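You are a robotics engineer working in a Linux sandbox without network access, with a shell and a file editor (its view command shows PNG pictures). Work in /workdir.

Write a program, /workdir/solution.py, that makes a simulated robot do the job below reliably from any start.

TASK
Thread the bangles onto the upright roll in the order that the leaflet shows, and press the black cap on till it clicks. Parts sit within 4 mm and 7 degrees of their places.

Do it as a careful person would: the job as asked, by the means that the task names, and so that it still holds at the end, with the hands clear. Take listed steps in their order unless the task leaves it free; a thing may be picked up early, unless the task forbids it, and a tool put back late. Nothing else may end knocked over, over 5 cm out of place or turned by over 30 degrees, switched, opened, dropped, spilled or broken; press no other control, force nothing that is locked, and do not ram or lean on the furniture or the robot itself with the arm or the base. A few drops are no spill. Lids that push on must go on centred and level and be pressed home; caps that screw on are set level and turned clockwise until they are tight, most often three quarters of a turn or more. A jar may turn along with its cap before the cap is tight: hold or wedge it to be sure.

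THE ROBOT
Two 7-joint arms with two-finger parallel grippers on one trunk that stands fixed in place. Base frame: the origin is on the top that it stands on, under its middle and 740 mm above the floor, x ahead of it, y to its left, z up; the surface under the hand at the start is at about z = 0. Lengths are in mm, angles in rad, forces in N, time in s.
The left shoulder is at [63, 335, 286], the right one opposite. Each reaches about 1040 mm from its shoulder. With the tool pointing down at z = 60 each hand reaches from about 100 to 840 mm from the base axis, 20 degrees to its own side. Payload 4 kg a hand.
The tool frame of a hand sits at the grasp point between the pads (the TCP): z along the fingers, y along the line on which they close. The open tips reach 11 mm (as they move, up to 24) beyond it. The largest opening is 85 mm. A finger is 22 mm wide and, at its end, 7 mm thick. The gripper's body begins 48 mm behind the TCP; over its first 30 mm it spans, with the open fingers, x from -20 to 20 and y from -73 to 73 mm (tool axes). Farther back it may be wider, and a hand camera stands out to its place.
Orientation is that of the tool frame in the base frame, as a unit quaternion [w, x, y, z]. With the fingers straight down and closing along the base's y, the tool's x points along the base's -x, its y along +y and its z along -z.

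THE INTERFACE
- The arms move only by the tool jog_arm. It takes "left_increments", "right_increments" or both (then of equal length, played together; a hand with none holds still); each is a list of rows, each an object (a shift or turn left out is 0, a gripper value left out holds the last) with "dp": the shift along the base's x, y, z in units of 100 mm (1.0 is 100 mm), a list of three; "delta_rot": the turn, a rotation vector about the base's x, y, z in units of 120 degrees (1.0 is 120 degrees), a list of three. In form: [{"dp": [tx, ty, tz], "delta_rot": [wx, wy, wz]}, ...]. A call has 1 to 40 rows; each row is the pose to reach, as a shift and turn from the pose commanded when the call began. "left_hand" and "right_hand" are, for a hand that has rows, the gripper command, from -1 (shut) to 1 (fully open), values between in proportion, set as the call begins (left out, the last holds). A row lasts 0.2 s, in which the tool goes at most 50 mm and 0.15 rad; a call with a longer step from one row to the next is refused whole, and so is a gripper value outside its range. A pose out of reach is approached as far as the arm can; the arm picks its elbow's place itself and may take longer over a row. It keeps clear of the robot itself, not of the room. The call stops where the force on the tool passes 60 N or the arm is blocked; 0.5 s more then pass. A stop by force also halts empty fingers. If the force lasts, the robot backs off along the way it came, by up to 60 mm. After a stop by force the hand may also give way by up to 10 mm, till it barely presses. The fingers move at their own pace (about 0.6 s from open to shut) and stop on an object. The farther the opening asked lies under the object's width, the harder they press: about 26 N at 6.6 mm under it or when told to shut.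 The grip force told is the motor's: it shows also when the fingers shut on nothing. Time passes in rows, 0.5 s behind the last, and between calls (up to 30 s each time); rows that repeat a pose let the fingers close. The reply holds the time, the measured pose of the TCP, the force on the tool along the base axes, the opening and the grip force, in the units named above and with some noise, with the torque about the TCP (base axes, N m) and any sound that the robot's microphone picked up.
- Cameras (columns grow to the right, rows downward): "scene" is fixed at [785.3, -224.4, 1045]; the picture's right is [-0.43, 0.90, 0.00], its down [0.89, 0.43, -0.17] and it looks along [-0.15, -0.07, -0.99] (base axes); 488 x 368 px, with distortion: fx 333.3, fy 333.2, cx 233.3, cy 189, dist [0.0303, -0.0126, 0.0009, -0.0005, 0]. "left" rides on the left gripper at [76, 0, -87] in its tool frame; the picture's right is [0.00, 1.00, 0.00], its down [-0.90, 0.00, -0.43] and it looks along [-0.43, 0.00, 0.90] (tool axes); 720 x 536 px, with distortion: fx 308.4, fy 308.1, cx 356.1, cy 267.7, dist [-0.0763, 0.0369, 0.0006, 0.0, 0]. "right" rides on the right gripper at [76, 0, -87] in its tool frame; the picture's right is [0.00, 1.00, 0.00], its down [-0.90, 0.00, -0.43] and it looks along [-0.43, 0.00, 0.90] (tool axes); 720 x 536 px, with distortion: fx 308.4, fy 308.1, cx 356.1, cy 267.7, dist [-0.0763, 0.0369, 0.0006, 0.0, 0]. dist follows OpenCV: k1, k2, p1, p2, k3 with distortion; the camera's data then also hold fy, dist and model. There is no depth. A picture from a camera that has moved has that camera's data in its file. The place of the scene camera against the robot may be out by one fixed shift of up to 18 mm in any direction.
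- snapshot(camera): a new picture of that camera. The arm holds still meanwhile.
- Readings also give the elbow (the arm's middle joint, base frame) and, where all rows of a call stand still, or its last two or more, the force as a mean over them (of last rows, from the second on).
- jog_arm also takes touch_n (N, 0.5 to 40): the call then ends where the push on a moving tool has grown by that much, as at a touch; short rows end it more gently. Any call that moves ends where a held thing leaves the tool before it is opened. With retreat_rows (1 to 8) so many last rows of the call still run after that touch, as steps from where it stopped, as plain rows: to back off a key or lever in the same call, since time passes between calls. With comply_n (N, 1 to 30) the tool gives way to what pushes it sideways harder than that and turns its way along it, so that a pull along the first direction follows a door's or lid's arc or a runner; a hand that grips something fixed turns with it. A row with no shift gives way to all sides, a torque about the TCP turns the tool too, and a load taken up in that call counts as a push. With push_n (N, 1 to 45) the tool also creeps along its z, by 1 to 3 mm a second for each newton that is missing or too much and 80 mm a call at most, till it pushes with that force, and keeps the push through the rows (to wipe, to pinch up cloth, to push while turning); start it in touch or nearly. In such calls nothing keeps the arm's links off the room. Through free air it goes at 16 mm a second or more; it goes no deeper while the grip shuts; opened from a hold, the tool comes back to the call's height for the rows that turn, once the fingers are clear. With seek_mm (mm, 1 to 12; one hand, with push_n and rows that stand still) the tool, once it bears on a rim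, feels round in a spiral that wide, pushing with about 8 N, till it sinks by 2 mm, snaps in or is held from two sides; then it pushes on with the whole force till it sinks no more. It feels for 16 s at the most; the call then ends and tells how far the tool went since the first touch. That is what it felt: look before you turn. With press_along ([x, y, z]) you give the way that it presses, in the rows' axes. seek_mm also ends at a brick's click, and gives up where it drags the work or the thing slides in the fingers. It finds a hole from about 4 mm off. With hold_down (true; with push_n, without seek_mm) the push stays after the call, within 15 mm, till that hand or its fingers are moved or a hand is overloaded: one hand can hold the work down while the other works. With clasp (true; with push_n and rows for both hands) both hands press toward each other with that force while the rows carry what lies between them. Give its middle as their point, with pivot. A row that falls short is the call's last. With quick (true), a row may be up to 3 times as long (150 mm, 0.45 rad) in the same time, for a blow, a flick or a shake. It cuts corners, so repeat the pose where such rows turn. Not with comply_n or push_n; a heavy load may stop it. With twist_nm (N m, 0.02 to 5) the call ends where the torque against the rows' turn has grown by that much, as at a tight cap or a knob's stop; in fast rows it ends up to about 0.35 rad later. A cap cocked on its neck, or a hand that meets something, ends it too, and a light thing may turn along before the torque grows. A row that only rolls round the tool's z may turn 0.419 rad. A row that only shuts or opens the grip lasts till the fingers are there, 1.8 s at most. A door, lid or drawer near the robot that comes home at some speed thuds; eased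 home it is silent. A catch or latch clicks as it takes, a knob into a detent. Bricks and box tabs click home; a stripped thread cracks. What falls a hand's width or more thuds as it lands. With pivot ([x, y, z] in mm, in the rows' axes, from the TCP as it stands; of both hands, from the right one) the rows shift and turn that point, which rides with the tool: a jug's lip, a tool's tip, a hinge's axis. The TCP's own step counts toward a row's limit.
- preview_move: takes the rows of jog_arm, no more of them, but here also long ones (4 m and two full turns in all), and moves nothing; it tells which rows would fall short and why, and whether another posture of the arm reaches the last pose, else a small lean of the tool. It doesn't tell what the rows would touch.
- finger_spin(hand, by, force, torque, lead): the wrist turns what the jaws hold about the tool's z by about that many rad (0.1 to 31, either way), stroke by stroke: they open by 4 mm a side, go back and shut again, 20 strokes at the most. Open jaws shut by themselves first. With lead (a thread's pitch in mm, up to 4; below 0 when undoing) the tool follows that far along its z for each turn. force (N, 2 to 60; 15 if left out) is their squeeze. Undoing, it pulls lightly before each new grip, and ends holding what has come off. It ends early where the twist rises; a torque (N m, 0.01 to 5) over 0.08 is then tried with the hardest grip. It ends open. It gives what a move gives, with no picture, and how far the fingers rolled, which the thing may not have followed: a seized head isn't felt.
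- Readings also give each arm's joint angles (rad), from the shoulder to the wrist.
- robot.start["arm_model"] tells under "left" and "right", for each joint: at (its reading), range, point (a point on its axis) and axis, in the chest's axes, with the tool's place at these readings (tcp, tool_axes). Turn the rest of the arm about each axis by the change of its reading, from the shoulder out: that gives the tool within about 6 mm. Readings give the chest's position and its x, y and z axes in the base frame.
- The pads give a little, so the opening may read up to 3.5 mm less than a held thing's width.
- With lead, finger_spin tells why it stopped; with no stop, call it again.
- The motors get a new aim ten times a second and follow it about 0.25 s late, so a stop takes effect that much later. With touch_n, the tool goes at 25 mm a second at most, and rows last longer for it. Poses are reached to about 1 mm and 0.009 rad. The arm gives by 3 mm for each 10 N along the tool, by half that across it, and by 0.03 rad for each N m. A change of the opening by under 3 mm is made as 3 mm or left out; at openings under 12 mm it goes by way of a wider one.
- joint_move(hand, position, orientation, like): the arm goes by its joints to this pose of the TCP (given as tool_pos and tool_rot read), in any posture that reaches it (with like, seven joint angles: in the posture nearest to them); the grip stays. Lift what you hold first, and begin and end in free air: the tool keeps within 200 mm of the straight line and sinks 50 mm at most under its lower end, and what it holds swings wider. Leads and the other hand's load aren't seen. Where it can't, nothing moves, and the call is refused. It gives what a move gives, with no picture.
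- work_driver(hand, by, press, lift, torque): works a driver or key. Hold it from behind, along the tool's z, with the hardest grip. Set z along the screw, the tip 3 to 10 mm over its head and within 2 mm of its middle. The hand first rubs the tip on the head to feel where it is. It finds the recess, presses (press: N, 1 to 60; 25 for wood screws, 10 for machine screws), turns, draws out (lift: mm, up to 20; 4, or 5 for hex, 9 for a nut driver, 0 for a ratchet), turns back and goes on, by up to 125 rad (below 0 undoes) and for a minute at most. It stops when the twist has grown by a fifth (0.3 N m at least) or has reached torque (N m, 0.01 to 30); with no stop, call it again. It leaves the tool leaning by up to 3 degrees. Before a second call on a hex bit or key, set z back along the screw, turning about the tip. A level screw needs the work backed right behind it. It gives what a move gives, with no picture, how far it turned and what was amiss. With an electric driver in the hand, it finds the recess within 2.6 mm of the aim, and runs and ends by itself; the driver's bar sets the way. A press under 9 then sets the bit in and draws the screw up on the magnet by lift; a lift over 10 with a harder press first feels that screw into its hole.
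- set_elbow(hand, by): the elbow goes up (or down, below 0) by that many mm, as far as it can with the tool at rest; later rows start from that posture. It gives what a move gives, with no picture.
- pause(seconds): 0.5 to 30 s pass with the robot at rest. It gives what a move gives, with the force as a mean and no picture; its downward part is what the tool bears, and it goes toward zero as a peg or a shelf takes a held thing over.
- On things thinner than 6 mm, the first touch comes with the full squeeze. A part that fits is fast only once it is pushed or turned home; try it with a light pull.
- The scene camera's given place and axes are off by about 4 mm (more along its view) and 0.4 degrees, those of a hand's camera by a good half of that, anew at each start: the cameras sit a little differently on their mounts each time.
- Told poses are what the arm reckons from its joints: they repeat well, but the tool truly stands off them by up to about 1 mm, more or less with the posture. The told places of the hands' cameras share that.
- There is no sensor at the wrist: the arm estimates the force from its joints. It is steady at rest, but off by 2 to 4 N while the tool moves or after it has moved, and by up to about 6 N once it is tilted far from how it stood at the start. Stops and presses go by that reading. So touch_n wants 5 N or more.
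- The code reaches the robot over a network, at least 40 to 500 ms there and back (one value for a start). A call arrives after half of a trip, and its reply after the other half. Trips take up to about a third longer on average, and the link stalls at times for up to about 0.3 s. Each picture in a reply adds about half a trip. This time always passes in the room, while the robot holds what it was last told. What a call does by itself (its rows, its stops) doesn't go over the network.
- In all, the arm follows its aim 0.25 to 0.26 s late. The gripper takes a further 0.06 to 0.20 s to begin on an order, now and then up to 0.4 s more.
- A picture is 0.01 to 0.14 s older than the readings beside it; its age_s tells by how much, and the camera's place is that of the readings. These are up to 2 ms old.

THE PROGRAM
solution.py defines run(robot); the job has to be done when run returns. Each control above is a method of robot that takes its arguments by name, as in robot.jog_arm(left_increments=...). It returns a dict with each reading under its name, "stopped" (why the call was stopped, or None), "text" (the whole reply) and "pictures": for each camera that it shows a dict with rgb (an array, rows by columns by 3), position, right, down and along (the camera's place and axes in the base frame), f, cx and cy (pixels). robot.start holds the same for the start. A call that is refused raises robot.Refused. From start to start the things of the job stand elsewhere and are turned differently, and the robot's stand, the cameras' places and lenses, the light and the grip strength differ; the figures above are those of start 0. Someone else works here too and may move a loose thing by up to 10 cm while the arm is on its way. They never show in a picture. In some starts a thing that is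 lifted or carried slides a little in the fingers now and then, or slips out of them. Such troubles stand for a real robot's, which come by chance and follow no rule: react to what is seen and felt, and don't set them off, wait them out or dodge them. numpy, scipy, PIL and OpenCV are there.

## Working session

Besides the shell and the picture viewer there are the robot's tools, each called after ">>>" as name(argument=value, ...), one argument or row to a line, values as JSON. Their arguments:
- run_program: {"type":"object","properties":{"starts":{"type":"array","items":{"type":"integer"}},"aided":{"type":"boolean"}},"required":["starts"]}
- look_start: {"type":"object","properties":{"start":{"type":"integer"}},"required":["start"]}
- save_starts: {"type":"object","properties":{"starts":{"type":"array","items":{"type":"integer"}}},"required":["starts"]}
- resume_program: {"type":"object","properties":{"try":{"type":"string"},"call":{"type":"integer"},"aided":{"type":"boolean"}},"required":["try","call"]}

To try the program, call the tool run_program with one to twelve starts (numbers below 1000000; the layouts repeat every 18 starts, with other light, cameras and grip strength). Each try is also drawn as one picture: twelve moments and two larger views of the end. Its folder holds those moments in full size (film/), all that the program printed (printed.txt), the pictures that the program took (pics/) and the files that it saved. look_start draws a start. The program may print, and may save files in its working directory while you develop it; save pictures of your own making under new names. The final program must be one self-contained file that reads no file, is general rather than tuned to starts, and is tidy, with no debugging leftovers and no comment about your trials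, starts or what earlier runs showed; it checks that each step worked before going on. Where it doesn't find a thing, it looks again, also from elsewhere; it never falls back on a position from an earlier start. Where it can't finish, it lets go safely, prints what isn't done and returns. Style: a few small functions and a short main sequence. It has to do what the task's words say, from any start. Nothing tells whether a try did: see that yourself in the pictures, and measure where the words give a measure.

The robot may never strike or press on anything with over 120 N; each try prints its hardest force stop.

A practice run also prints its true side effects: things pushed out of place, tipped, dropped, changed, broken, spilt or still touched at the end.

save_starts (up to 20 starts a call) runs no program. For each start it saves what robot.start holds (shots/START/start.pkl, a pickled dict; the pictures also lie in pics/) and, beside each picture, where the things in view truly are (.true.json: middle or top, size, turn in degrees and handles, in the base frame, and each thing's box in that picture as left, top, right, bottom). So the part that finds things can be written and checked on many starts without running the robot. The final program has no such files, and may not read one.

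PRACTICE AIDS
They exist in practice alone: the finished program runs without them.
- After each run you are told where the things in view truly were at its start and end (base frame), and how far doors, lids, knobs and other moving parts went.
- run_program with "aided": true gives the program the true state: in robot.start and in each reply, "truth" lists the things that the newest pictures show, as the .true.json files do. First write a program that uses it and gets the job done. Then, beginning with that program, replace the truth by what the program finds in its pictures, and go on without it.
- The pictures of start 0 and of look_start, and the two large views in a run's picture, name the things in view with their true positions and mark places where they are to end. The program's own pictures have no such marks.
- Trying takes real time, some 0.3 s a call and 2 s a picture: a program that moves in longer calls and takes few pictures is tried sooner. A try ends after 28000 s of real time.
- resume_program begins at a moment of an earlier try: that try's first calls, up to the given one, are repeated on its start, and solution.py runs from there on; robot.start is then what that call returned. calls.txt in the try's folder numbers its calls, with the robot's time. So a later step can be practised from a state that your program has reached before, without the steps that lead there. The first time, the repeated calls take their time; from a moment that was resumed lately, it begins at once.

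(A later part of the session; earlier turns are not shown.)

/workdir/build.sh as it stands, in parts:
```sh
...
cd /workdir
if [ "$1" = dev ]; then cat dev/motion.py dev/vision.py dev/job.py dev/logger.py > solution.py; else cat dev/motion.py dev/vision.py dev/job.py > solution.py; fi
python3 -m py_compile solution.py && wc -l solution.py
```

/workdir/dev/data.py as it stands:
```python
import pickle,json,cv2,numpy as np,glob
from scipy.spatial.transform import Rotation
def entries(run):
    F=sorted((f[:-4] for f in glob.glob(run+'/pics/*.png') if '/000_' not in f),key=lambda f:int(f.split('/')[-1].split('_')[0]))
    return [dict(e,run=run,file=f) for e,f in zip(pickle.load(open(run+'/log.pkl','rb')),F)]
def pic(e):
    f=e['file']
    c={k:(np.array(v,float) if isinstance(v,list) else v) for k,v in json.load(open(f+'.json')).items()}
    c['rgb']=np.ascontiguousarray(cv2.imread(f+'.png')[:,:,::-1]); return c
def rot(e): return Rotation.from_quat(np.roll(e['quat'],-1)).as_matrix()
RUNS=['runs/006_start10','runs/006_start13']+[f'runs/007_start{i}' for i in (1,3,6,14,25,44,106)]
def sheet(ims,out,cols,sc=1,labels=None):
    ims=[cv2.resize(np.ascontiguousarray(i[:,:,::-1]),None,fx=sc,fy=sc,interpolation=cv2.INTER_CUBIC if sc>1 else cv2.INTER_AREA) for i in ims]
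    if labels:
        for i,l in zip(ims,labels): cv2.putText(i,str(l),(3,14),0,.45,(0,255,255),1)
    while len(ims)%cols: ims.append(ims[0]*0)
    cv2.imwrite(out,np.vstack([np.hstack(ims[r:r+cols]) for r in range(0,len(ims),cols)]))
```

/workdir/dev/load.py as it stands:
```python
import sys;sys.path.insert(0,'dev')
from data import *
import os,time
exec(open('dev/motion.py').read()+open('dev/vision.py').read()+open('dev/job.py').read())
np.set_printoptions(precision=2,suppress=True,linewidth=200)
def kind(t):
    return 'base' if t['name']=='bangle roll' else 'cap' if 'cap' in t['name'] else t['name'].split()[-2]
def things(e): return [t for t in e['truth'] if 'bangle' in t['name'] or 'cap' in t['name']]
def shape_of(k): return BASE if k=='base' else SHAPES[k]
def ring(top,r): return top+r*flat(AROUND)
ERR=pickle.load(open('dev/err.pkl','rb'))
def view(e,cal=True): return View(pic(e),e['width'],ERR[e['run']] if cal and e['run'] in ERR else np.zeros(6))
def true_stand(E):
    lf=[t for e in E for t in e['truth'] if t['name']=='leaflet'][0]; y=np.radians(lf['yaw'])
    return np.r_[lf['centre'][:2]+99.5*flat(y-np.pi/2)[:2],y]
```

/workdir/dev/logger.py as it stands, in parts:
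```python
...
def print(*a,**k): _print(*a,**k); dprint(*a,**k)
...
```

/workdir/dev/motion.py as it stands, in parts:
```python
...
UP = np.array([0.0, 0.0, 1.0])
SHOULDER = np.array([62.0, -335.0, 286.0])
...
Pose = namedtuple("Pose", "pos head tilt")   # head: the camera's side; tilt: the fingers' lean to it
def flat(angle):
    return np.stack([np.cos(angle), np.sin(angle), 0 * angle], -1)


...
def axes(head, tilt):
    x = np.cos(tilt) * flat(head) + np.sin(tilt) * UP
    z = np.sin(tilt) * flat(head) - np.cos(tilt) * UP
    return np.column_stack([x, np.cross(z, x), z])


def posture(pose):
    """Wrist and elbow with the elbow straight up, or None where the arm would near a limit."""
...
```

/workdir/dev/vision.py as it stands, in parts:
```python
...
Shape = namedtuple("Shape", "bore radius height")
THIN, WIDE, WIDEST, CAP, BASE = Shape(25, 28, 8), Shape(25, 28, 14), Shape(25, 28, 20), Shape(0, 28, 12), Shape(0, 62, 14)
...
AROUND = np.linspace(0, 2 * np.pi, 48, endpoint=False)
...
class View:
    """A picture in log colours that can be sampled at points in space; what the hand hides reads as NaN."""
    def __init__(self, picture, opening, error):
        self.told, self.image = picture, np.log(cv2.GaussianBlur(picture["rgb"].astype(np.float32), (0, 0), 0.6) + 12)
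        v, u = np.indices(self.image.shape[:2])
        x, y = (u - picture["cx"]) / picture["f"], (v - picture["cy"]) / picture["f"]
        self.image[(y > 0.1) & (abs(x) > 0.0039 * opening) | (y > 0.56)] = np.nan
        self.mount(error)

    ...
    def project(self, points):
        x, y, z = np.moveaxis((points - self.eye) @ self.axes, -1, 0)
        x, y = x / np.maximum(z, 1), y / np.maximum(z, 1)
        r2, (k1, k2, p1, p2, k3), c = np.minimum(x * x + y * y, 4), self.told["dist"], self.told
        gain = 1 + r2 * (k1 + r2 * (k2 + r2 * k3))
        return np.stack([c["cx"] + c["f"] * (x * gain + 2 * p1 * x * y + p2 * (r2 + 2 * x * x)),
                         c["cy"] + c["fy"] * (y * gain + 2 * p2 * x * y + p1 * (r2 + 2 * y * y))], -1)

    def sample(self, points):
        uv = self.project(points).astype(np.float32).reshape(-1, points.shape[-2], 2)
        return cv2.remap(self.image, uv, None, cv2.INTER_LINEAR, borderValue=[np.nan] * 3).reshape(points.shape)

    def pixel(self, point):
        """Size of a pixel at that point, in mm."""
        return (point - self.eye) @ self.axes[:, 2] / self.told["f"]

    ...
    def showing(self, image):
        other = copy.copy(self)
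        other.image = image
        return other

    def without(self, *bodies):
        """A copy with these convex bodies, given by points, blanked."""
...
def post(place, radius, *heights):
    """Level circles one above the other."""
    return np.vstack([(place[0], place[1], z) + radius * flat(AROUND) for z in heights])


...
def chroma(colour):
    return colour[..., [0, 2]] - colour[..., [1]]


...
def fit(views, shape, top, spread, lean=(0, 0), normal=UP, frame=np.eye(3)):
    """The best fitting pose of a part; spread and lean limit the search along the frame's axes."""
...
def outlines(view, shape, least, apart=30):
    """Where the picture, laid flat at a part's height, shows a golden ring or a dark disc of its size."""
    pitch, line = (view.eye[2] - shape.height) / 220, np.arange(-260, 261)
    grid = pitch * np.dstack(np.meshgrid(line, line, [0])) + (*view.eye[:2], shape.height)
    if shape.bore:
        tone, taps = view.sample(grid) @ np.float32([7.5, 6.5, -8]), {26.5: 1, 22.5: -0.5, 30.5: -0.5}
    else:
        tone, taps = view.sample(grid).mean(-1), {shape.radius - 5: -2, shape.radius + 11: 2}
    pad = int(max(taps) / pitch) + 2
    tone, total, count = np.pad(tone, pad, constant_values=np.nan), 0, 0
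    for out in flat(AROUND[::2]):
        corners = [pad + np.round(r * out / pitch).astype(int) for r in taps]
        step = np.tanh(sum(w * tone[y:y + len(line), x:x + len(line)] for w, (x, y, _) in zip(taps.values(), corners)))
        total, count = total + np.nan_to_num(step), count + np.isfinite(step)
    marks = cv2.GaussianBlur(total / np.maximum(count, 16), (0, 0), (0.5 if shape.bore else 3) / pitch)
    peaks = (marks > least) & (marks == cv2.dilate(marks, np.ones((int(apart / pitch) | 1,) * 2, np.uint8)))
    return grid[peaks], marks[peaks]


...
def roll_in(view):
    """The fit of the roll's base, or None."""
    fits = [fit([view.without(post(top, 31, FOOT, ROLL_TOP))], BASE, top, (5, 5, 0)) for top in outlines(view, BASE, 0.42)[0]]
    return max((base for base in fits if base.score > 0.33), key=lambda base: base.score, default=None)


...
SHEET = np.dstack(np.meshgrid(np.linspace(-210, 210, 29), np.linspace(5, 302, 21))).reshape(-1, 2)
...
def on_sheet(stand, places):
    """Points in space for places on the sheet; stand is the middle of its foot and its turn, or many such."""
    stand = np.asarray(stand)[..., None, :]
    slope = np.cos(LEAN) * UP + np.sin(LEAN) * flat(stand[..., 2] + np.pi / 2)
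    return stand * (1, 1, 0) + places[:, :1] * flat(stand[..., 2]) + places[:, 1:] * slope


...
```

View /tmp/s.png

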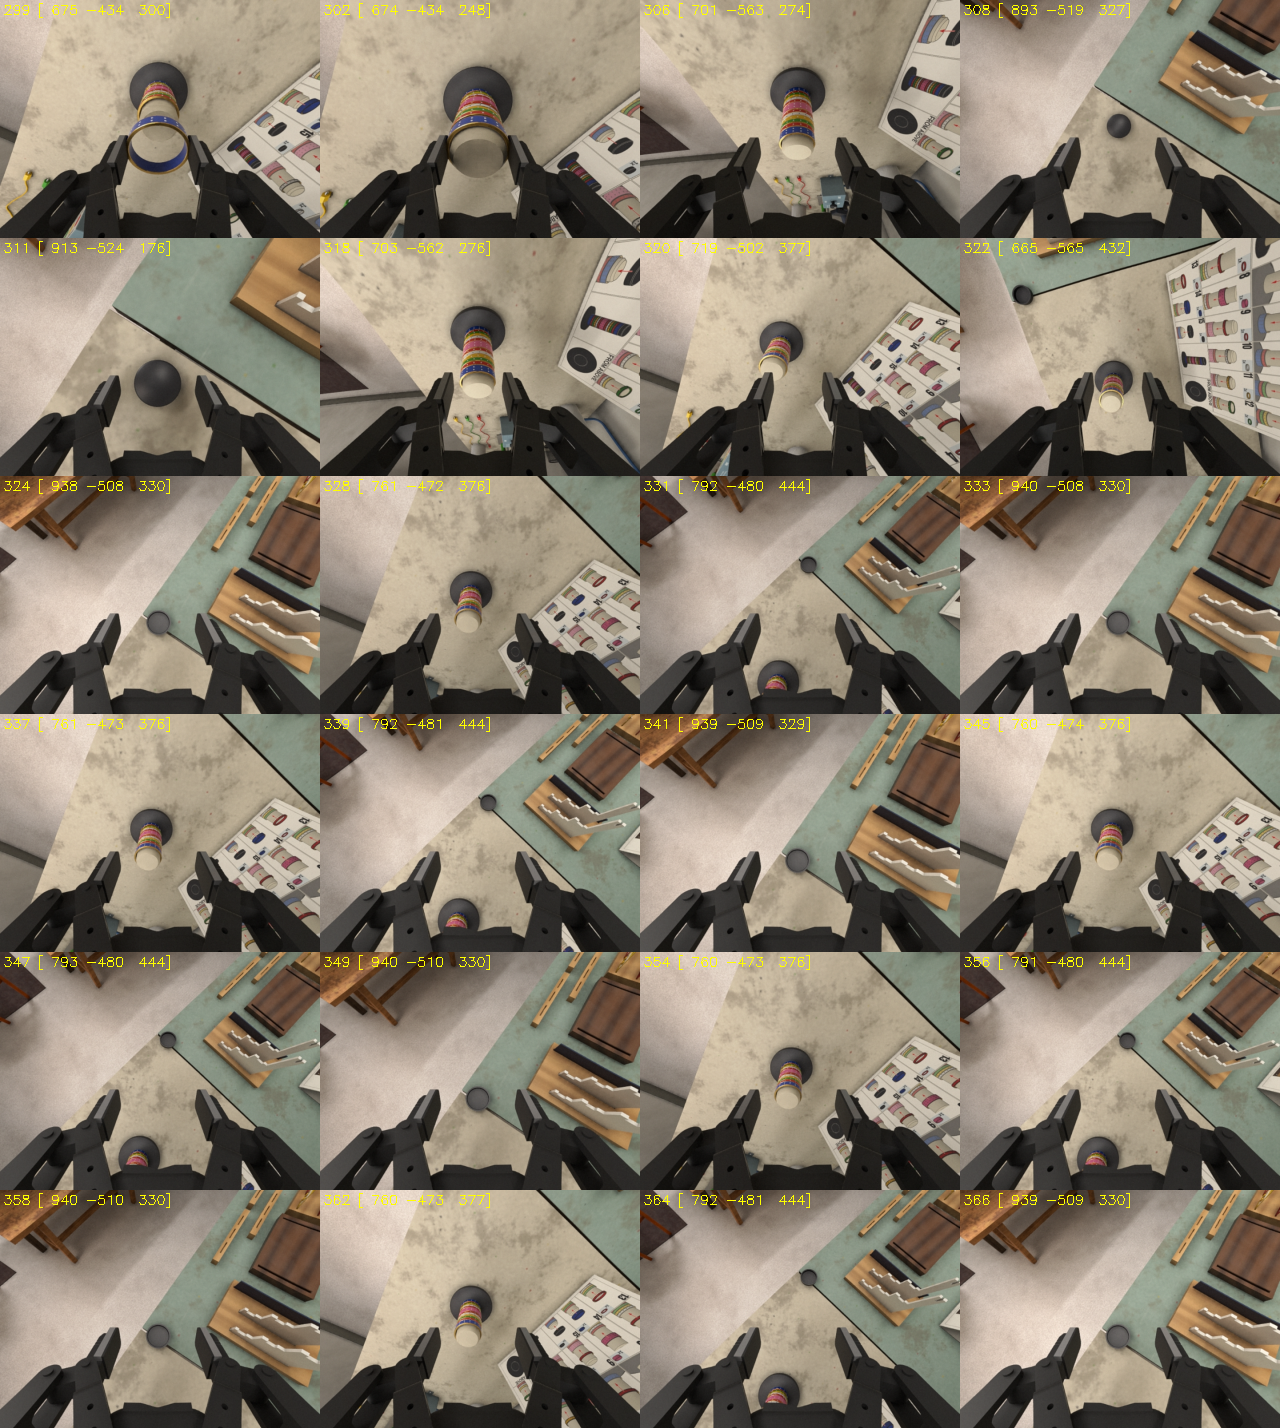

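```bash
cd /workdir
cat > /tmp/c1.py <<'E'
exec(open('dev/load.py').read())
import glob
ims=[];lab=[]
def crop(p,c,w=85):
    v=View(p,np.inf,np.zeros(6)); uv=v.project(np.array(c,float)); s=38/v.pixel(np.array(c,float))
    im=cv2.getRectSubPix(p['rgb'],(int(2*s),int(2*s)),tuple(map(float,uv))); im=(255*(im/255.)**0.6).astype(np.uint8)
    return cv2.resize(im,(200,200),interpolation=cv2.INTER_CUBIC)
for run in sorted(glob.glob('runs/011_*')):
    for e in entries(run):
        if e['tag'] in('dhigh cap','dlow cap') and e['truth']:
            t=[t for t in things(e) if kind(t)=='cap']
            if t: ims.append(crop(pic(e),t[0]['centre'])); lab.append(f"{run[-7:]} {e['tag']} {t[0]['tilt']}")
for n in (322,324,331,333): ims.append(crop(pic(dict(file=f'runs/012_start34/pics/{n}_right')),(969,-515,7))); lab.append(n)
for run in sorted(glob.glob('runs/009_*'))[:6]:
    for e in entries(run):
        if e['kind']=='cap' and e['truth'] and (e['tag'].startswith('look close_in') or 'close_in' in e['tag'] and e['pos'][2]<120 or e['tag'].startswith('thread')):
            t=[t for t in things(e) if kind(t)=='cap']
            if t: ims.append(crop(pic(e),t[0]['centre'])); lab.append(f"{run[-7:]} {e['tag'][:8]} {t[0]['tilt']}")
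print(len(ims))
sheet(ims[:24],'/tmp/s.png',6,1,lab)
E
python3 /tmp/c1.py
```

```text
18
```

View /tmp/s.png

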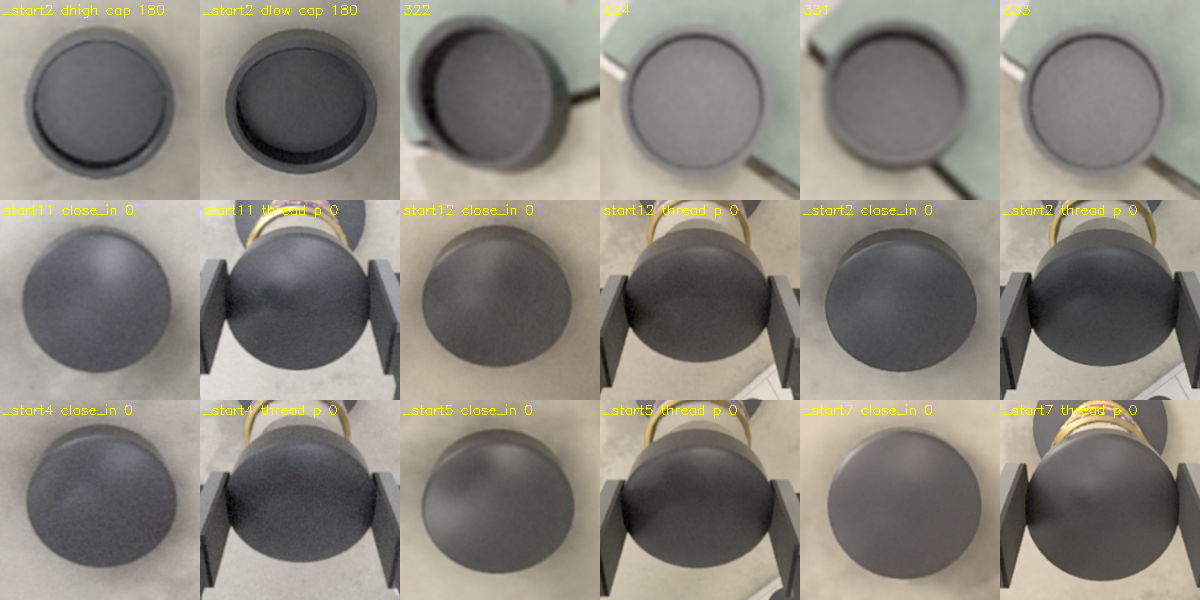

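```bash
cd /workdir && cat > /tmp/c2.py <<'E'
exec(open('dev/load.py').read())
import glob
def groove(view, top):
    light = view.sample(top + np.arange(14, 27, 0.5)[:, None, None] * flat(AROUND)).mean(-1)
    g = np.minimum(light[:4].max(0), light[-4:].max(0)) - light.min(0)
    return np.nanpercentile(g, 70) if np.isfinite(g).any() else np.nan
out=[]
def do(v,cap,tag,flip):
    for top,mark in zip(*outlines(v,CAP,0.35)):
        f=fit([v],CAP,top,(4,4,0)); true=cap is not None and np.linalg.norm((f.top-cap)[:2])<12
        inn=v.sample(f.top+np.array([4,10,16])[:,None,None]*flat(AROUND)).reshape(-1,3)
        out.append(dict(tag=tag,true=true,flip=flip,mark=mark,score=f.score,g=groove(v,f.top),top=f.top,eye=v.eye,ch=np.nanmedian(chroma(inn),0),lum=np.nanmedian(inn),sd=np.nanstd(inn.mean(1)),tab=np.nanmedian(v.image[::8,::8].reshape(-1,3),0)))
part=int(sys.argv[1])
for run in sorted(glob.glob('runs/011_*')+glob.glob('runs/009_*')+glob.glob('runs/010_*'))[part::2]:
    E=entries(run); lf=on_sheet(true_stand(E),SHEET); cap=None; base=None
    for i,e in enumerate(E):
        T=things(e) if e['truth'] else []
        for t in T:
            if kind(t)=='base': base=t['centre']
        if not T or base is None or e['tag'].startswith(('thread','lower','press')) or (i>8 and i%3 and e['kind']!='cap' and 'cap' not in e['tag']): continue
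        c=[t for t in T if kind(t)=='cap']
        v=View(pic(e),e['width'],e['error'] if e['error'] is not None else np.zeros(6)).without(lf,post(base,31,20,170))
        do(v,np.array(c[0]['centre']) if c else None,(run,e['file'][-9:-6],e['tag'][:12],e['file']),bool(c) and c[0]['tilt']>90)
if part==0:
    for n in (322,324,331,333,341):
        f=f'runs/012_start34/pics/{n}_right'; do(View(pic(dict(file=f)),69,np.zeros(6)),np.array((969,-515,7)),('012',n,'',f),True)
pickle.dump(out,open(f'/tmp/cap{part}.pkl','wb'))
E
export OMP_NUM_THREADS=1; (python3 -W ignore /tmp/c2.py 0 & python3 -W ignore /tmp/c2.py 1; wait)
python3 - <<'E'
import pickle,numpy as np
np.set_printoptions(precision=2,suppress=True,linewidth=200)
O=pickle.load(open('/tmp/cap0.pkl','rb'))+pickle.load(open('/tmp/cap1.pkl','rb'))
T=[o for o in O if o['true'] and not o['flip']]; Fl=[o for o in O if o['true'] and o['flip']]; N=[o for o in O if not o['true']]
print(len(T),len(Fl),len(N))
for k in('mark','score','g','sd'):
    print(k,'up',np.nanpercentile([o[k] for o in T],[0,2,10,50,90,98,100]),'false',np.nanpercentile([o[k] for o in N],[0,10,50,90,98,100]))
for o in Fl: print(o['tag'][:3],np.array([o[k] for k in('mark','score','g','sd')]),o['ch'],round(o['eye'][2]))
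print('up groove at low',np.nanpercentile([o['g'] for o in T if o['eye'][2]<200],[0,50,90,100]))
for lo in(.35,.45,.55,.65,.72): print(lo,sum(o['mark']>lo for o in N),sum(o['mark']>lo and o['mark']*o['score']*.55>.15 for o in N),[sum(o['mark']>lo and o['score']>s for o in N) for s in(.3,.35,.4,.45,.5)])
E
```

```text
207 12 3030
mark up [0.37 0.41 0.65 0.9  0.92 0.93 0.95] false [0.35 0.39 0.5  0.65 0.71 0.81]
score up [0.25 0.33 0.5  0.58 0.64 0.66 0.68] false [0.05 0.15 0.24 0.35 0.44 0.59]
g up [0.02 0.03 0.04 0.08 0.15 0.21 0.31] false [0.01 0.03 0.13 0.39 0.59 1.01]
sd up [0.02 0.03 0.07 0.15 0.19 0.22 0.24] false [0.   0.03 0.07 0.22 0.42 0.59]
('runs/011_start2', '181', 'dropped cap') [0.92 0.57 0.68 0.07] [-0.01  0.03] 377
('runs/011_start2', '184', 'dhigh cap') [0.92 0.54 0.81 0.09] [-0.    0.03] 302
('runs/011_start2', '186', 'dlow cap') [0.96 0.29 0.49 0.09] [-0.    0.02] 158
('runs/011_start2', '203', 'dropped top') [0.97 0.65 0.64 0.09] [0.   0.03] 378
('runs/011_start2', '212', 'close_in pic') [0.97 0.6  0.7  0.17] [-0.    0.04] 301
('runs/011_start2', '225', 'dropped top') [0.97 0.65 0.63 0.07] [-0.    0.03] 378
('runs/011_start2', '234', 'end') [0.95 0.63 0.58 0.04] [-0.    0.03] 416
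('012', 322, '') [0.91 0.55 0.88 0.13] [ 0.03 -0.  ] 432
('012', 324, '') [0.7  0.33 0.34 0.04] [ 0.03 -0.02] 330
('012', 331, '') [0.8  0.49 0.47 0.06] [ 0.03 -0.01] 444
('012', 333, '') [0.71 0.32 0.35 0.04] [ 0.03 -0.02] 330
('012', 341, '') [0.71 0.32 0.35 0.04] [ 0.03 -0.02] 329
up groove at low [0.03 0.07 0.14 0.31]
0.35 3030 59 [np.int64(706), np.int64(302), np.int64(123), np.int64(48), np.int64(15)]
0.45 2130 59 [np.int64(594), np.int64(254), np.int64(98), np.int64(37), np.int64(10)]
0.55 891 58 [np.int64(379), np.int64(174), np.int64(74), np.int64(26), np.int64(5)]
0.65 296 50 [np.int64(138), np.int64(72), np.int64(42), np.int64(17), np.int64(1)]
0.72 48 17 [np.int64(23), np.int64(18), np.int64(13), np.int64(5), np.int64(0)]
```

```bash
cd /workdir && cat > /tmp/c3.py <<'E'
exec(open('dev/load.py').read())
O=pickle.load(open('/tmp/cap0.pkl','rb'))+pickle.load(open('/tmp/cap1.pkl','rb'))
N=sorted([o for o in O if not o['true'] and o['mark']>.6],key=lambda o:-o['mark']*o['score'])
T=sorted([o for o in O if o['true']],key=lambda o:o['mark']*o['score'])
def crop(o):
    p=pic(dict(file=o['tag'][3])); c=o['top']
    v=View(p,np.inf,np.zeros(6)); uv=v.project(np.array(c,float)); s=70/v.pixel(np.array(c,float))
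    im=cv2.getRectSubPix(p['rgb'],(int(2*s),int(2*s)),tuple(map(float,uv)))
    im=cv2.resize(im,(150,150),interpolation=cv2.INTER_CUBIC)
    for q in (v.project(post(c,28,12)[::4])-uv)*75/s+75: cv2.circle(im,tuple(map(int,q)),1,(255,0,0),-1)
    return im
S=N[:72:3]+T[:16]
sheet([crop(o) for o in S],'/tmp/s.png',8,1,[f"{o['mark']:.2f} {o['score']:.2f} {o['sd']:.2f}" for o in S])
E
python3 /tmp/c3.py
```

```text
(no output)
```

View /tmp/s.png

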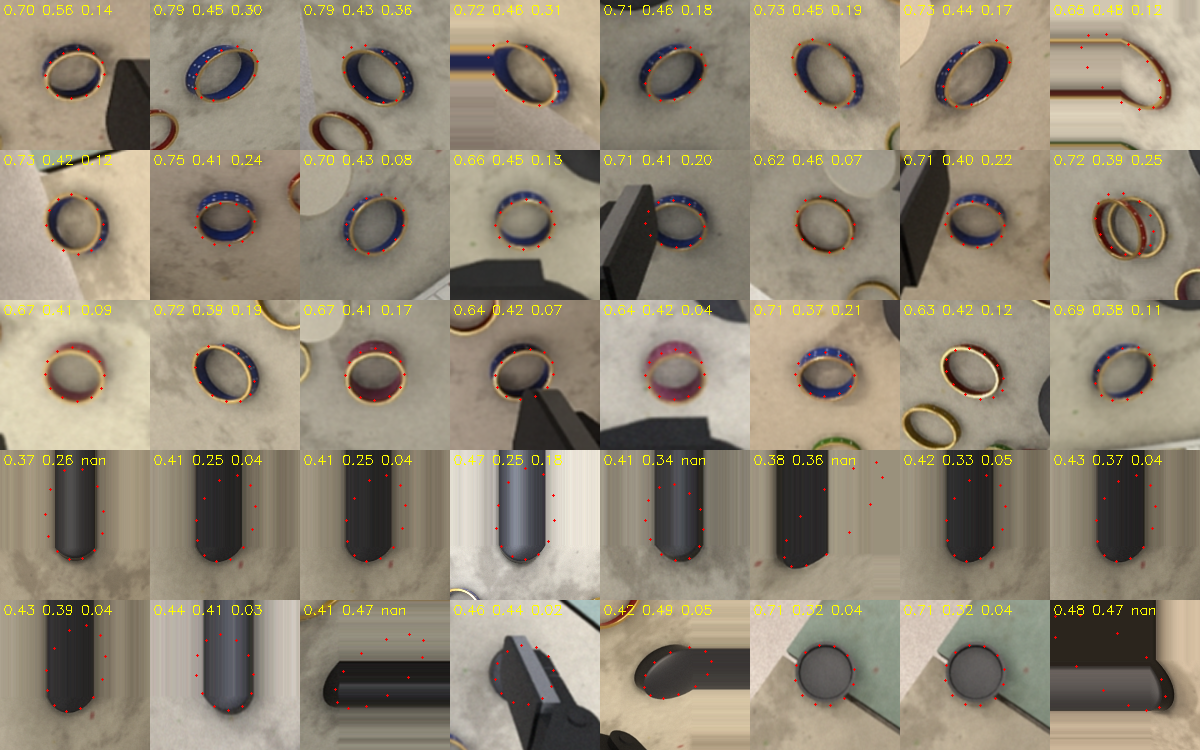

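```bash
cd /workdir && python3 - <<'E'
s=open('dev/vision.py').read()
s=s.replace("{shape.radius - 5: -2, shape.radius + 11: 2}","{shape.radius - 18: -1.5, shape.radius - 5: -1, shape.radius + 11: 2.5}")
open('dev/vision.py','w').write(s)
s=open('/tmp/c2.py').read()
s=s.replace("""    light = view.sample(top + np.arange(14, 27, 0.5)[:, None, None] * flat(AROUND)).mean(-1)
    g = np.minimum(light[:4].max(0), light[-4:].max(0)) - light.min(0)
    return np.nanpercentile(g, 70) if np.isfinite(g).any() else np.nan""","""    light = view.sample(top + np.arange(15, 28, 0.5)[:, None, None] * flat(AROUND)).mean(-1)
    g = (np.minimum(light[:-12], light[12:]) - light[6:-6]).max(0)
    return np.nanpercentile(g, 60) if np.isfinite(g).any() else np.nan""")
s=s.replace("        do(v,np.array(c[0]","        b=roll_in(View(pic(e),e['width'],e['error'] if e['error'] is not None else np.zeros(6)).without(lf)); B.append((run,e['file'],e['tag'][:10],None if b is None else np.linalg.norm((b.top-base)[:2]),np.isfinite(v.without().showing(View(pic(e),e['width'],np.zeros(6)).image).sample(post(base,62,14))).mean()))\n        do(v,np.array(c[0]").replace("out=[]","out=[];B=[]")
s+="pickle.dump(B,open(f'/tmp/base{part}.pkl','wb'))\n"
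open('/tmp/c2.py','w').write(s)
E
export OMP_NUM_THREADS=1; (python3 -W ignore /tmp/c2.py 0 & python3 -W ignore /tmp/c2.py 1; wait)
cat > /tmp/c4.py <<'E'
import pickle,numpy as np
np.set_printoptions(precision=2,suppress=True,linewidth=200)
O=pickle.load(open('/tmp/cap0.pkl','rb'))+pickle.load(open('/tmp/cap1.pkl','rb'))
T=[o for o in O if o['true'] and not o['flip']]; Fl=[o for o in O if o['true'] and o['flip']]; N=[o for o in O if not o['true']]
print(len(T),len(Fl),len(N))
for k in('mark','score','g'):
    print(k,'up',np.nanpercentile([o[k] for o in T],[0,2,10,50,90,98,100]),'false',np.nanpercentile([o[k] for o in N],[0,10,50,90,98,100]))
for o in Fl: print(o['tag'][:3],np.array([o[k] for k in('mark','score','g','sd')]),round(o['eye'][2]))
print('up groove at low',np.nanpercentile([o['g'] for o in T if o['eye'][2]<200],[0,50,90,100]))
for lo in(.5,.55,.6,.65,.72): print(lo,[int(sum(o['mark']>lo and o['mark']*o['score']>s for o in N)) for s in(0,.15,.2,.25,.27)])
B=pickle.load(open('/tmp/base0.pkl','rb'))+pickle.load(open('/tmp/base1.pkl','rb'))
V=[b for b in B if b[4]>.8]; print('base',len(V),'missed',sum(b[3] is None for b in V),'wrong',[(b[1][-22:],round(b[3]),round(b[4],2)) for b in B if b[3] and b[3]>6])
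E
python3 /tmp/c4.py
```

```text
206 12 4457
mark up [0.45 0.59 0.8  0.93 0.96 0.97 0.98] false [0.35 0.38 0.51 0.7  0.8  0.92]
score up [0.21 0.33 0.5  0.58 0.64 0.66 0.68] false [0.01 0.06 0.18 0.33 0.42 0.57]
g up [-0.05 -0.04  0.    0.02  0.04  0.05  0.07] false [-0.14 -0.    0.02  0.18  0.33  1.38]
('runs/011_start2', '181', 'dropped cap') [0.96 0.55 0.42 0.07] 377
('runs/011_start2', '184', 'dhigh cap') [0.96 0.54 0.52 0.09] 302
('runs/011_start2', '186', 'dlow cap') [0.99 0.28 0.31 0.1 ] 158
('runs/011_start2', '203', 'dropped top') [0.99 0.65 0.33 0.09] 378
('runs/011_start2', '212', 'close_in pic') [0.99 0.6  0.15 0.17] 301
('runs/011_start2', '225', 'dropped top') [0.99 0.65 0.39 0.07] 378
('runs/011_start2', '234', 'end') [0.99 0.63 0.37 0.04] 416
('012', 322, '') [0.94 0.56 0.46 0.13] 432
('012', 324, '') [0.72 0.33 0.19 0.04] 330
('012', 331, '') [0.85 0.49 0.32 0.06] 444
('012', 333, '') [0.73 0.32 0.18 0.04] 330
('012', 341, '') [0.72 0.32 0.18 0.04] 329
up groove at low [-0.05  0.02  0.05  0.05]
0.5 [2357, 853, 276, 94, 60]
0.55 [1768, 743, 247, 88, 59]
0.6 [1348, 661, 201, 77, 51]
0.65 [898, 513, 144, 50, 39]
0.72 [328, 210, 79, 12, 10]
base 248 missed 0 wrong []
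```

```bash
cd /workdir && cat > /tmp/c3.py <<'E'
exec(open('dev/load.py').read())
O=pickle.load(open('/tmp/cap0.pkl','rb'))+pickle.load(open('/tmp/cap1.pkl','rb'))
R={}
def nearring(o):
    run=o['tag'][0]
    if run=='012': return False
    if run not in R: R[run]={e['file']:e for e in entries(run)}
    return any(np.linalg.norm((o['top']-t['centre'])[:2])<24 for t in things(R[run][o['tag'][3]]) if kind(t) not in('cap','base'))
N=sorted([o for o in O if not o['true'] and o['mark']>.6 and o['mark']*o['score']>.15 and not nearring(o)],key=lambda o:-o['mark']*o['score'])
print(len(N),np.array([o['mark']*o['score'] for o in N]))
T=[o for o in O if o['true'] and o['flip'] and o['score']<.35][:2]
def crop(o):
    p=pic(dict(file=o['tag'][3])); c=o['top']
    v=View(p,np.inf,np.zeros(6)); uv=v.project(np.array(c,float)); s=70/v.pixel(np.array(c,float))
    im=cv2.getRectSubPix(p['rgb'],(int(2*s),int(2*s)),tuple(map(float,uv)))
    im=cv2.resize(im,(150,150),interpolation=cv2.INTER_CUBIC)
    for q in (v.project(post(c,28,12)[::4])-uv)*75/s+75: cv2.circle(im,tuple(map(int,q)),1,(255,0,0),-1)
    return im
S=N[:44:2]+T
sheet([crop(o) for o in S],'/tmp/s.png',8,1,[f"{o['mark']:.2f} {o['score']:.2f} {o['sd']:.2f}" for o in S])
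E
python3 /tmp/c3.py
```

```text
451 [0.29 0.29 0.28 0.28 0.27 0.26 0.26 0.25 0.25 0.24 0.24 0.24 0.24 0.24 0.24 0.24 0.24 0.24 0.23 0.23 0.23 0.23 0.23 0.23 0.23 0.23 0.23 0.23 0.22 0.22 0.22 0.22 0.22 0.22 0.22 0.22 0.22 0.22 0.22
 0.22 0.22 0.22 0.22 0.22 0.22 0.21 0.21 0.21 0.21 0.21 0.21 0.21 0.21 0.21 0.21 0.21 0.21 0.21 0.21 0.21 0.21 0.21 0.21 0.2  0.2  0.2  0.2  0.2  0.2  0.2  0.2  0.2  0.2  0.2  0.2  0.2  0.2  0.2
 0.2  0.2  0.2  0.19 0.19 0.19 0.19 0.19 0.19 0.19 0.19 0.19 0.19 0.19 0.19 0.19 0.19 0.19 0.19 0.19 0.19 0.19 0.19 0.19 0.19 0.19 0.19 0.19 0.19 0.19 0.19 0.19 0.19 0.19 0.19 0.19 0.19 0.19 0.19
 0.19 0.19 0.19 0.19 0.19 0.19 0.19 0.19 0.19 0.19 0.18 0.18 0.18 0.18 0.18 0.18 0.18 0.18 0.18 0.18 0.18 0.18 0.18 0.18 0.18 0.18 0.18 0.18 0.18 0.18 0.18 0.18 0.18 0.18 0.18 0.18 0.18 0.18 0.18
 0.18 0.18 0.18 0.18 0.18 0.18 0.18 0.18 0.18 0.18 0.18 0.18 0.18 0.18 0.18 0.18 0.18 0.18 0.18 0.18 0.18 0.18 0.18 0.18 0.18 0.18 0.18 0.18 0.18 0.18 0.18 0.18 0.18 0.18 0.18 0.18 0.18 0.18 0.18
 0.18 0.18 0.18 0.18 0.18 0.18 0.18 0.18 0.18 0.18 0.18 0.18 0.18 0.18 0.18 0.18 0.17 0.17 0.17 0.17 0.17 0.17 0.17 0.17 0.17 0.17 0.17 0.17 0.17 0.17 0.17 0.17 0.17 0.17 0.17 0.17 0.17 0.17 0.17
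 0.17 0.17 0.17 0.17 0.17 0.17 0.17 0.17 0.17 0.17 0.17 0.17 0.17 0.17 0.17 0.17 0.17 0.17 0.17 0.17 0.17 0.17 0.17 0.17 0.17 0.17 0.17 0.17 0.17 0.17 0.17 0.17 0.17 0.17 0.17 0.17 0.17 0.17 0.17
 0.17 0.17 0.17 0.17 0.17 0.17 0.17 0.17 0.17 0.17 0.17 0.17 0.17 0.17 0.17 0.17 0.17 0.17 0.17 0.17 0.17 0.17 0.17 0.17 0.17 0.17 0.17 0.17 0.17 0.17 0.17 0.17 0.17 0.17 0.17 0.17 0.17 0.17 0.17
 0.17 0.17 0.17 0.17 0.17 0.17 0.17 0.16 0.16 0.16 0.16 0.16 0.16 0.16 0.16 0.16 0.16 0.16 0.16 0.16 0.16 0.16 0.16 0.16 0.16 0.16 0.16 0.16 0.16 0.16 0.16 0.16 0.16 0.16 0.16 0.16 0.16 0.16 0.16
 0.16 0.16 0.16 0.16 0.16 0.16 0.16 0.16 0.16 0.16 0.16 0.16 0.16 0.16 0.16 0.16 0.16 0.16 0.16 0.16 0.16 0.16 0.16 0.16 0.16 0.16 0.16 0.16 0.16 0.16 0.16 0.16 0.16 0.16 0.16 0.16 0.16 0.16 0.16
 0.16 0.16 0.16 0.16 0.16 0.16 0.16 0.16 0.16 0.16 0.16 0.16 0.16 0.16 0.16 0.16 0.16 0.16 0.16 0.16 0.15 0.15 0.15 0.15 0.15 0.15 0.15 0.15 0.15 0.15 0.15 0.15 0.15 0.15 0.15 0.15 0.15 0.15 0.15
 0.15 0.15 0.15 0.15 0.15 0.15 0.15 0.15 0.15 0.15 0.15 0.15 0.15 0.15 0.15 0.15 0.15 0.15 0.15 0.15 0.15 0.15]
```

View /tmp/s.png

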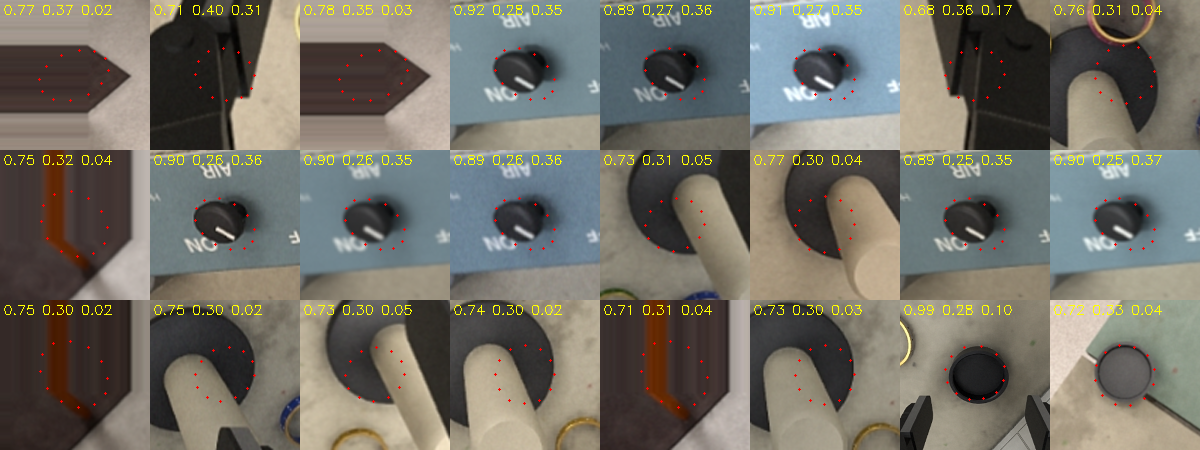

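```bash
cd /workdir && python3 - <<'E'
s=open('dev/vision.py').read()
s=s.replace("{shape.radius - 18: -1.5, shape.radius - 5: -1, shape.radius + 11: 2.5}","{shape.radius - 5: -2, shape.radius + 11: 2}")
open('dev/vision.py','w').write(s)
E
cat > /tmp/c5.py <<'E'
exec(open('dev/load.py').read())
E=entries('runs/011_start2'); ims=[]
L=[(View(pic(e),e['width'],e['error']),[t for t in things(e) if kind(t)=='cap'][0]['centre']) for e in E if e['tag'] in('dlow cap','dhigh cap')]
L+=[(View(pic(dict(file=f'runs/012_start34/pics/{n}_right')),69,np.zeros(6)),(969,-515,7)) for n in(324,331)]
L+=[(View(pic(dict(file=f'runs/012_start34/pics/{n}_right')),69,np.zeros(6)),(887,-519,7)) for n in(308,311)]
for v,c in L:
    print(np.round(v.eye),c)
    for h in(12,14):
        print('  ',h,[(r,round(f.score,2),*(f.top-c)[:2].round(1).tolist()) for r in(26,27,27.5,28,29) for f in[fit([v],Shape(0,r,h),np.r_[c[:2],h],(4,4,0))]])
    f=fit([v],CAP,np.r_[c[:2],12],(4,4,0)); p=v.told; uv=v.project(f.top); s=40/v.pixel(f.top)
    im=cv2.resize(cv2.getRectSubPix(p['rgb'],(int(2*s)|1,int(2*s)|1),tuple(map(float,uv))),(300,300),interpolation=cv2.INTER_CUBIC)
    for q in (v.project(post(f.top,28,12,0)[::2])-uv)*300/(int(2*s)|1)+149.5: cv2.circle(im,tuple(map(int,q)),1,(255,0,0),-1)
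    ims.append(im)
sheet(ims,'/tmp/s.png',3)
E
python3 /tmp/c5.py 2>&1 | sed 's/np.float64//g;s/np.float32//g'
```

```text
[ 498. -473.  302.] [423.0, -449.0, 7.0]
   12 [(26, (0.52), 2.6, -1.4), (27, (0.46), 2.9, 0.1), (27.5, (0.46), 1.0, -0.7), (28, (0.53), 0.5, -0.3), (29, (0.43), 0.4, -0.3)]
   14 [(26, (0.52), 3.0, -1.1), (27, (0.41), 3.2, 0.5), (27.5, (0.52), 0.8, -0.3), (28, (0.54), 0.8, -0.4), (29, (0.36), 1.0, -0.7)]
[ 497. -473.  158.] [423.0, -449.0, 7.0]
   12 [(26, (0.44), 2.1, -0.1), (27, (0.31), 2.8, -0.8), (27.5, (0.32), 3.0, 1.6), (28, (0.29), 3.1, 2.1), (29, (0.44), -0.5, -0.4)]
   14 [(26, (0.42), 2.7, 0.2), (27, (0.31), 3.6, 1.0), (27.5, (0.27), 4.8, 0.3), (28, (0.55), 0.2, -0.5), (29, (0.31), 1.6, -0.8)]
[ 938. -508.  330.] (969, -515, 7)
   12 [(26, (0.47), -0.5, 1.8), (27, (0.4), -0.8, 3.1), (27.5, (0.36), -2.1, 2.6), (28, (0.33), -3.1, 2.7), (29, (0.31), -4.2, 0.7)]
   14 [(26, (0.45), -0.7, 2.1), (27, (0.39), -0.7, 3.1), (27.5, (0.34), -2.5, 2.7), (28, (0.33), -3.6, 1.9), (29, (0.3), -4.6, 0.9)]
[ 792. -480.  444.] (969, -515, 7)
   12 [(26, (0.52), -0.3, 1.2), (27, (0.53), -0.3, 1.2), (27.5, (0.51), 0.1, 0.9), (28, (0.49), 0.6, 0.8), (29, (0.42), 0.0, 0.8)]
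   14 [(26, (0.53), -0.9, 1.2), (27, (0.52), -0.2, 0.9), (27.5, (0.5), 0.0, 0.8), (28, (0.46), -0.7, 0.8), (29, (0.4), 1.1, 1.1)]
[ 893. -519.  327.] (887, -519, 7)
   12 [(26, (0.3), -0.2, -0.3), (27, (0.52), 0.3, 1.1), (27.5, (0.58), 0.4, 1.2), (28, (0.59), 0.4, 1.3), (29, (0.46), 0.5, 1.3)]
   14 [(26, (0.31), 0.7, 0.3), (27, (0.55), 0.4, 1.1), (27.5, (0.59), 0.5, 1.2), (28, (0.58), 0.5, 1.3), (29, (0.42), 0.7, 1.3)]
[ 913. -524.  176.] (887, -519, 7)
   12 [(26, (0.19), 0.2, -1.7), (27, (0.28), -0.5, -0.3), (27.5, (0.37), -0.9, 1.2), (28, (0.55), -0.8, 1.3), (29, (0.33), -0.5, 1.3)]
   14 [(26, (0.23), 1.1, -0.5), (27, (0.3), -0.9, 0.3), (27.5, (0.52), -0.4, 1.2), (28, (0.56), -0.4, 1.2), (29, (0.28), 0.1, 2.5)]
```

View /tmp/s.png

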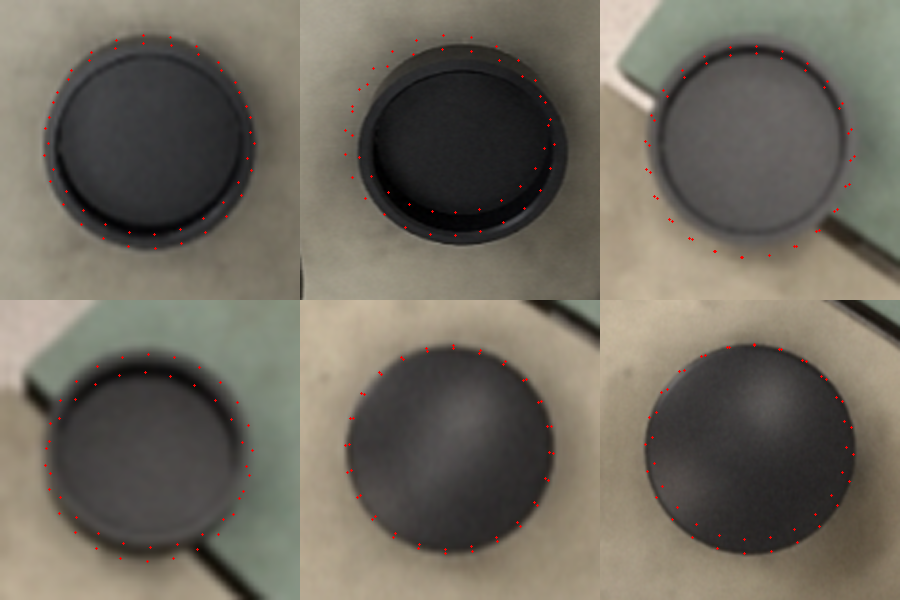

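```bash
cd /workdir
cat > /tmp/f1.py <<'E'
exec(open('dev/motion.py').read())
for lo in(-18,-24,-30,-36):
    print('low',lo)
    for turn in (0,20,40,60,80):
        ok=[]
        for d in range(300,800,10):
            spot=SHOULDER*(1,1,0)+d*flat(0.);h=np.radians(turn)
            if all(posture(Pose(spot+z*UP-axes(h,t)@(0,0,16),h,t)) for t in np.radians(np.linspace(lo,lo+90,7)) for z in(10,45)): ok.append(d)
        print('  turn',turn,ok[:1],ok[-1:])
E
python3 /tmp/f1.py; python3 - <<'E'
import pickle,glob,numpy as np
d=pickle.load(open(sorted(glob.glob('shots/*/start.pkl'))[0],'rb')); print([(j['range']) for j in d['arm_model']['right']['joints']] if 'joints' in d['arm_model']['right'] else d['arm_model']['right'])
import json
for s in sorted(glob.glob('shots/*'),key=lambda s:int(s.split('/')[1]))[:18]:
    T={}
    for f in glob.glob(s+'/**/*.true.json',recursive=True):
        J=json.load(open(f)); J=J if isinstance(J,list) else J.get('things',J)
        for t in J: T[(t['name'],tuple(t.get('centre',t.get('middle',[0,0,0]))))]=1
    P=np.array([k[1][:2] for k in T if ('bangle' in k[0] or 'cap' in k[0]) and 'bangle roll'!=k[0]])-(62,-335)
    r=np.linalg.norm(P,axis=1); b=np.degrees(np.arctan2(P[:,1],P[:,0]))
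    print(s,sorted((int(x),int(y)) for x,y in zip(r,b) if 480<x<660),[k[1] for k in T if 'knob' in k[0]])
E
```

```text
low -18
  turn 0 [] []
  turn 20 [] []
  turn 40 [] []
  turn 60 [] []
  turn 80 [] []
low -24
  turn 0 [] []
  turn 20 [] []
  turn 40 [] []
  turn 60 [] []
  turn 80 [] []
low -30
  turn 0 [] []
  turn 20 [] []
  turn 40 [] []
  turn 60 [] []
  turn 80 [] []
low -36
  turn 0 [] []
  turn 20 [] []
  turn 40 [] []
  turn 60 [] []
  turn 80 [] []
{'at': [0.10996, 0.15533, 0.6449, 1.59453, -0.0925, 1.42419, -2.59618], 'range': [[-3.05433, 3.05433], [-2.19911, 2.19911], [-3.05433, 3.05433], [0.03491, 2.53073], [-3.05433, 3.05433], [-2.04204, 2.04204], [-3.05433, 3.05433]], 'point': [[60.0, -330.0, -128.3], [60.6, -335.3, 0.0], [93.7, -338.1, 207.9], [129.2, -329.1, 415.1], [308.9, -430.1, 383.9], [398.7, -484.1, 368.3], [398.5, -484.1, 200.9]], 'axis': [[0.0, 0.0, 1.0], [-0.1097, 0.994, 0.0], [-0.1539, -0.017, -0.9879], [0.5027, 0.8595, -0.0931], [-0.8468, 0.5112, 0.147], [0.5166, 0.8562, -0.0017], [0.0017, 0.001, 1.0]], 'slides': [False, False, False, False, False, False, False], 'tcp': [398.3, -484.3, 58.8], 'tool_axes': [[-1.0, -0.0025, 0.0017], [-0.0025, 1.0, -0.001], [-0.0017, -0.001, -1.0]]}
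shots/0 [(528, -25), (546, 25), (604, 1), (633, -26), (655, -18)] []
shots/1 [(533, 23), (562, -22), (564, 13), (585, -14), (637, -36)] []
shots/2 [(495, -20), (521, 6), (594, 15), (620, -24)] []
shots/3 [(540, 19), (589, 1), (638, -22)] []
shots/4 [(535, 23), (568, -29), (632, -18), (651, 5)] []
shots/5 [(532, -22), (546, 19), (645, -28)] []
shots/6 [(527, 9), (528, 20), (534, -24), (658, 6)] []
shots/7 [(554, 6), (563, 20), (579, -27), (646, 1)] []
shots/8 [(490, -20), (538, 22), (561, -28), (588, 4), (649, -16)] []
shots/9 [(487, -21), (552, 10), (654, -24), (659, 1)] []
shots/10 [(483, 15), (513, -23), (589, 6), (632, -24)] []
shots/11 [(482, 21), (500, 8), (592, -26), (606, 3), (651, -14)] []
shots/12 [(498, -21), (502, 8), (514, 22), (597, 11), (643, 4), (653, -27)] []
shots/13 [(485, 30), (508, -23), (593, 14), (622, -26), (638, 0)] []
shots/14 [(548, -28), (603, 13), (623, -13), (634, -2)] []
shots/15 [(497, 3), (514, 24), (530, -24), (596, 9), (625, 1), (658, -22)] []
shots/16 [(493, 35), (500, -26), (574, 4), (599, -25), (638, -17), (657, -1)] []
shots/17 [(485, 22), (542, -25), (582, 11), (626, -1), (640, -18)] []
```

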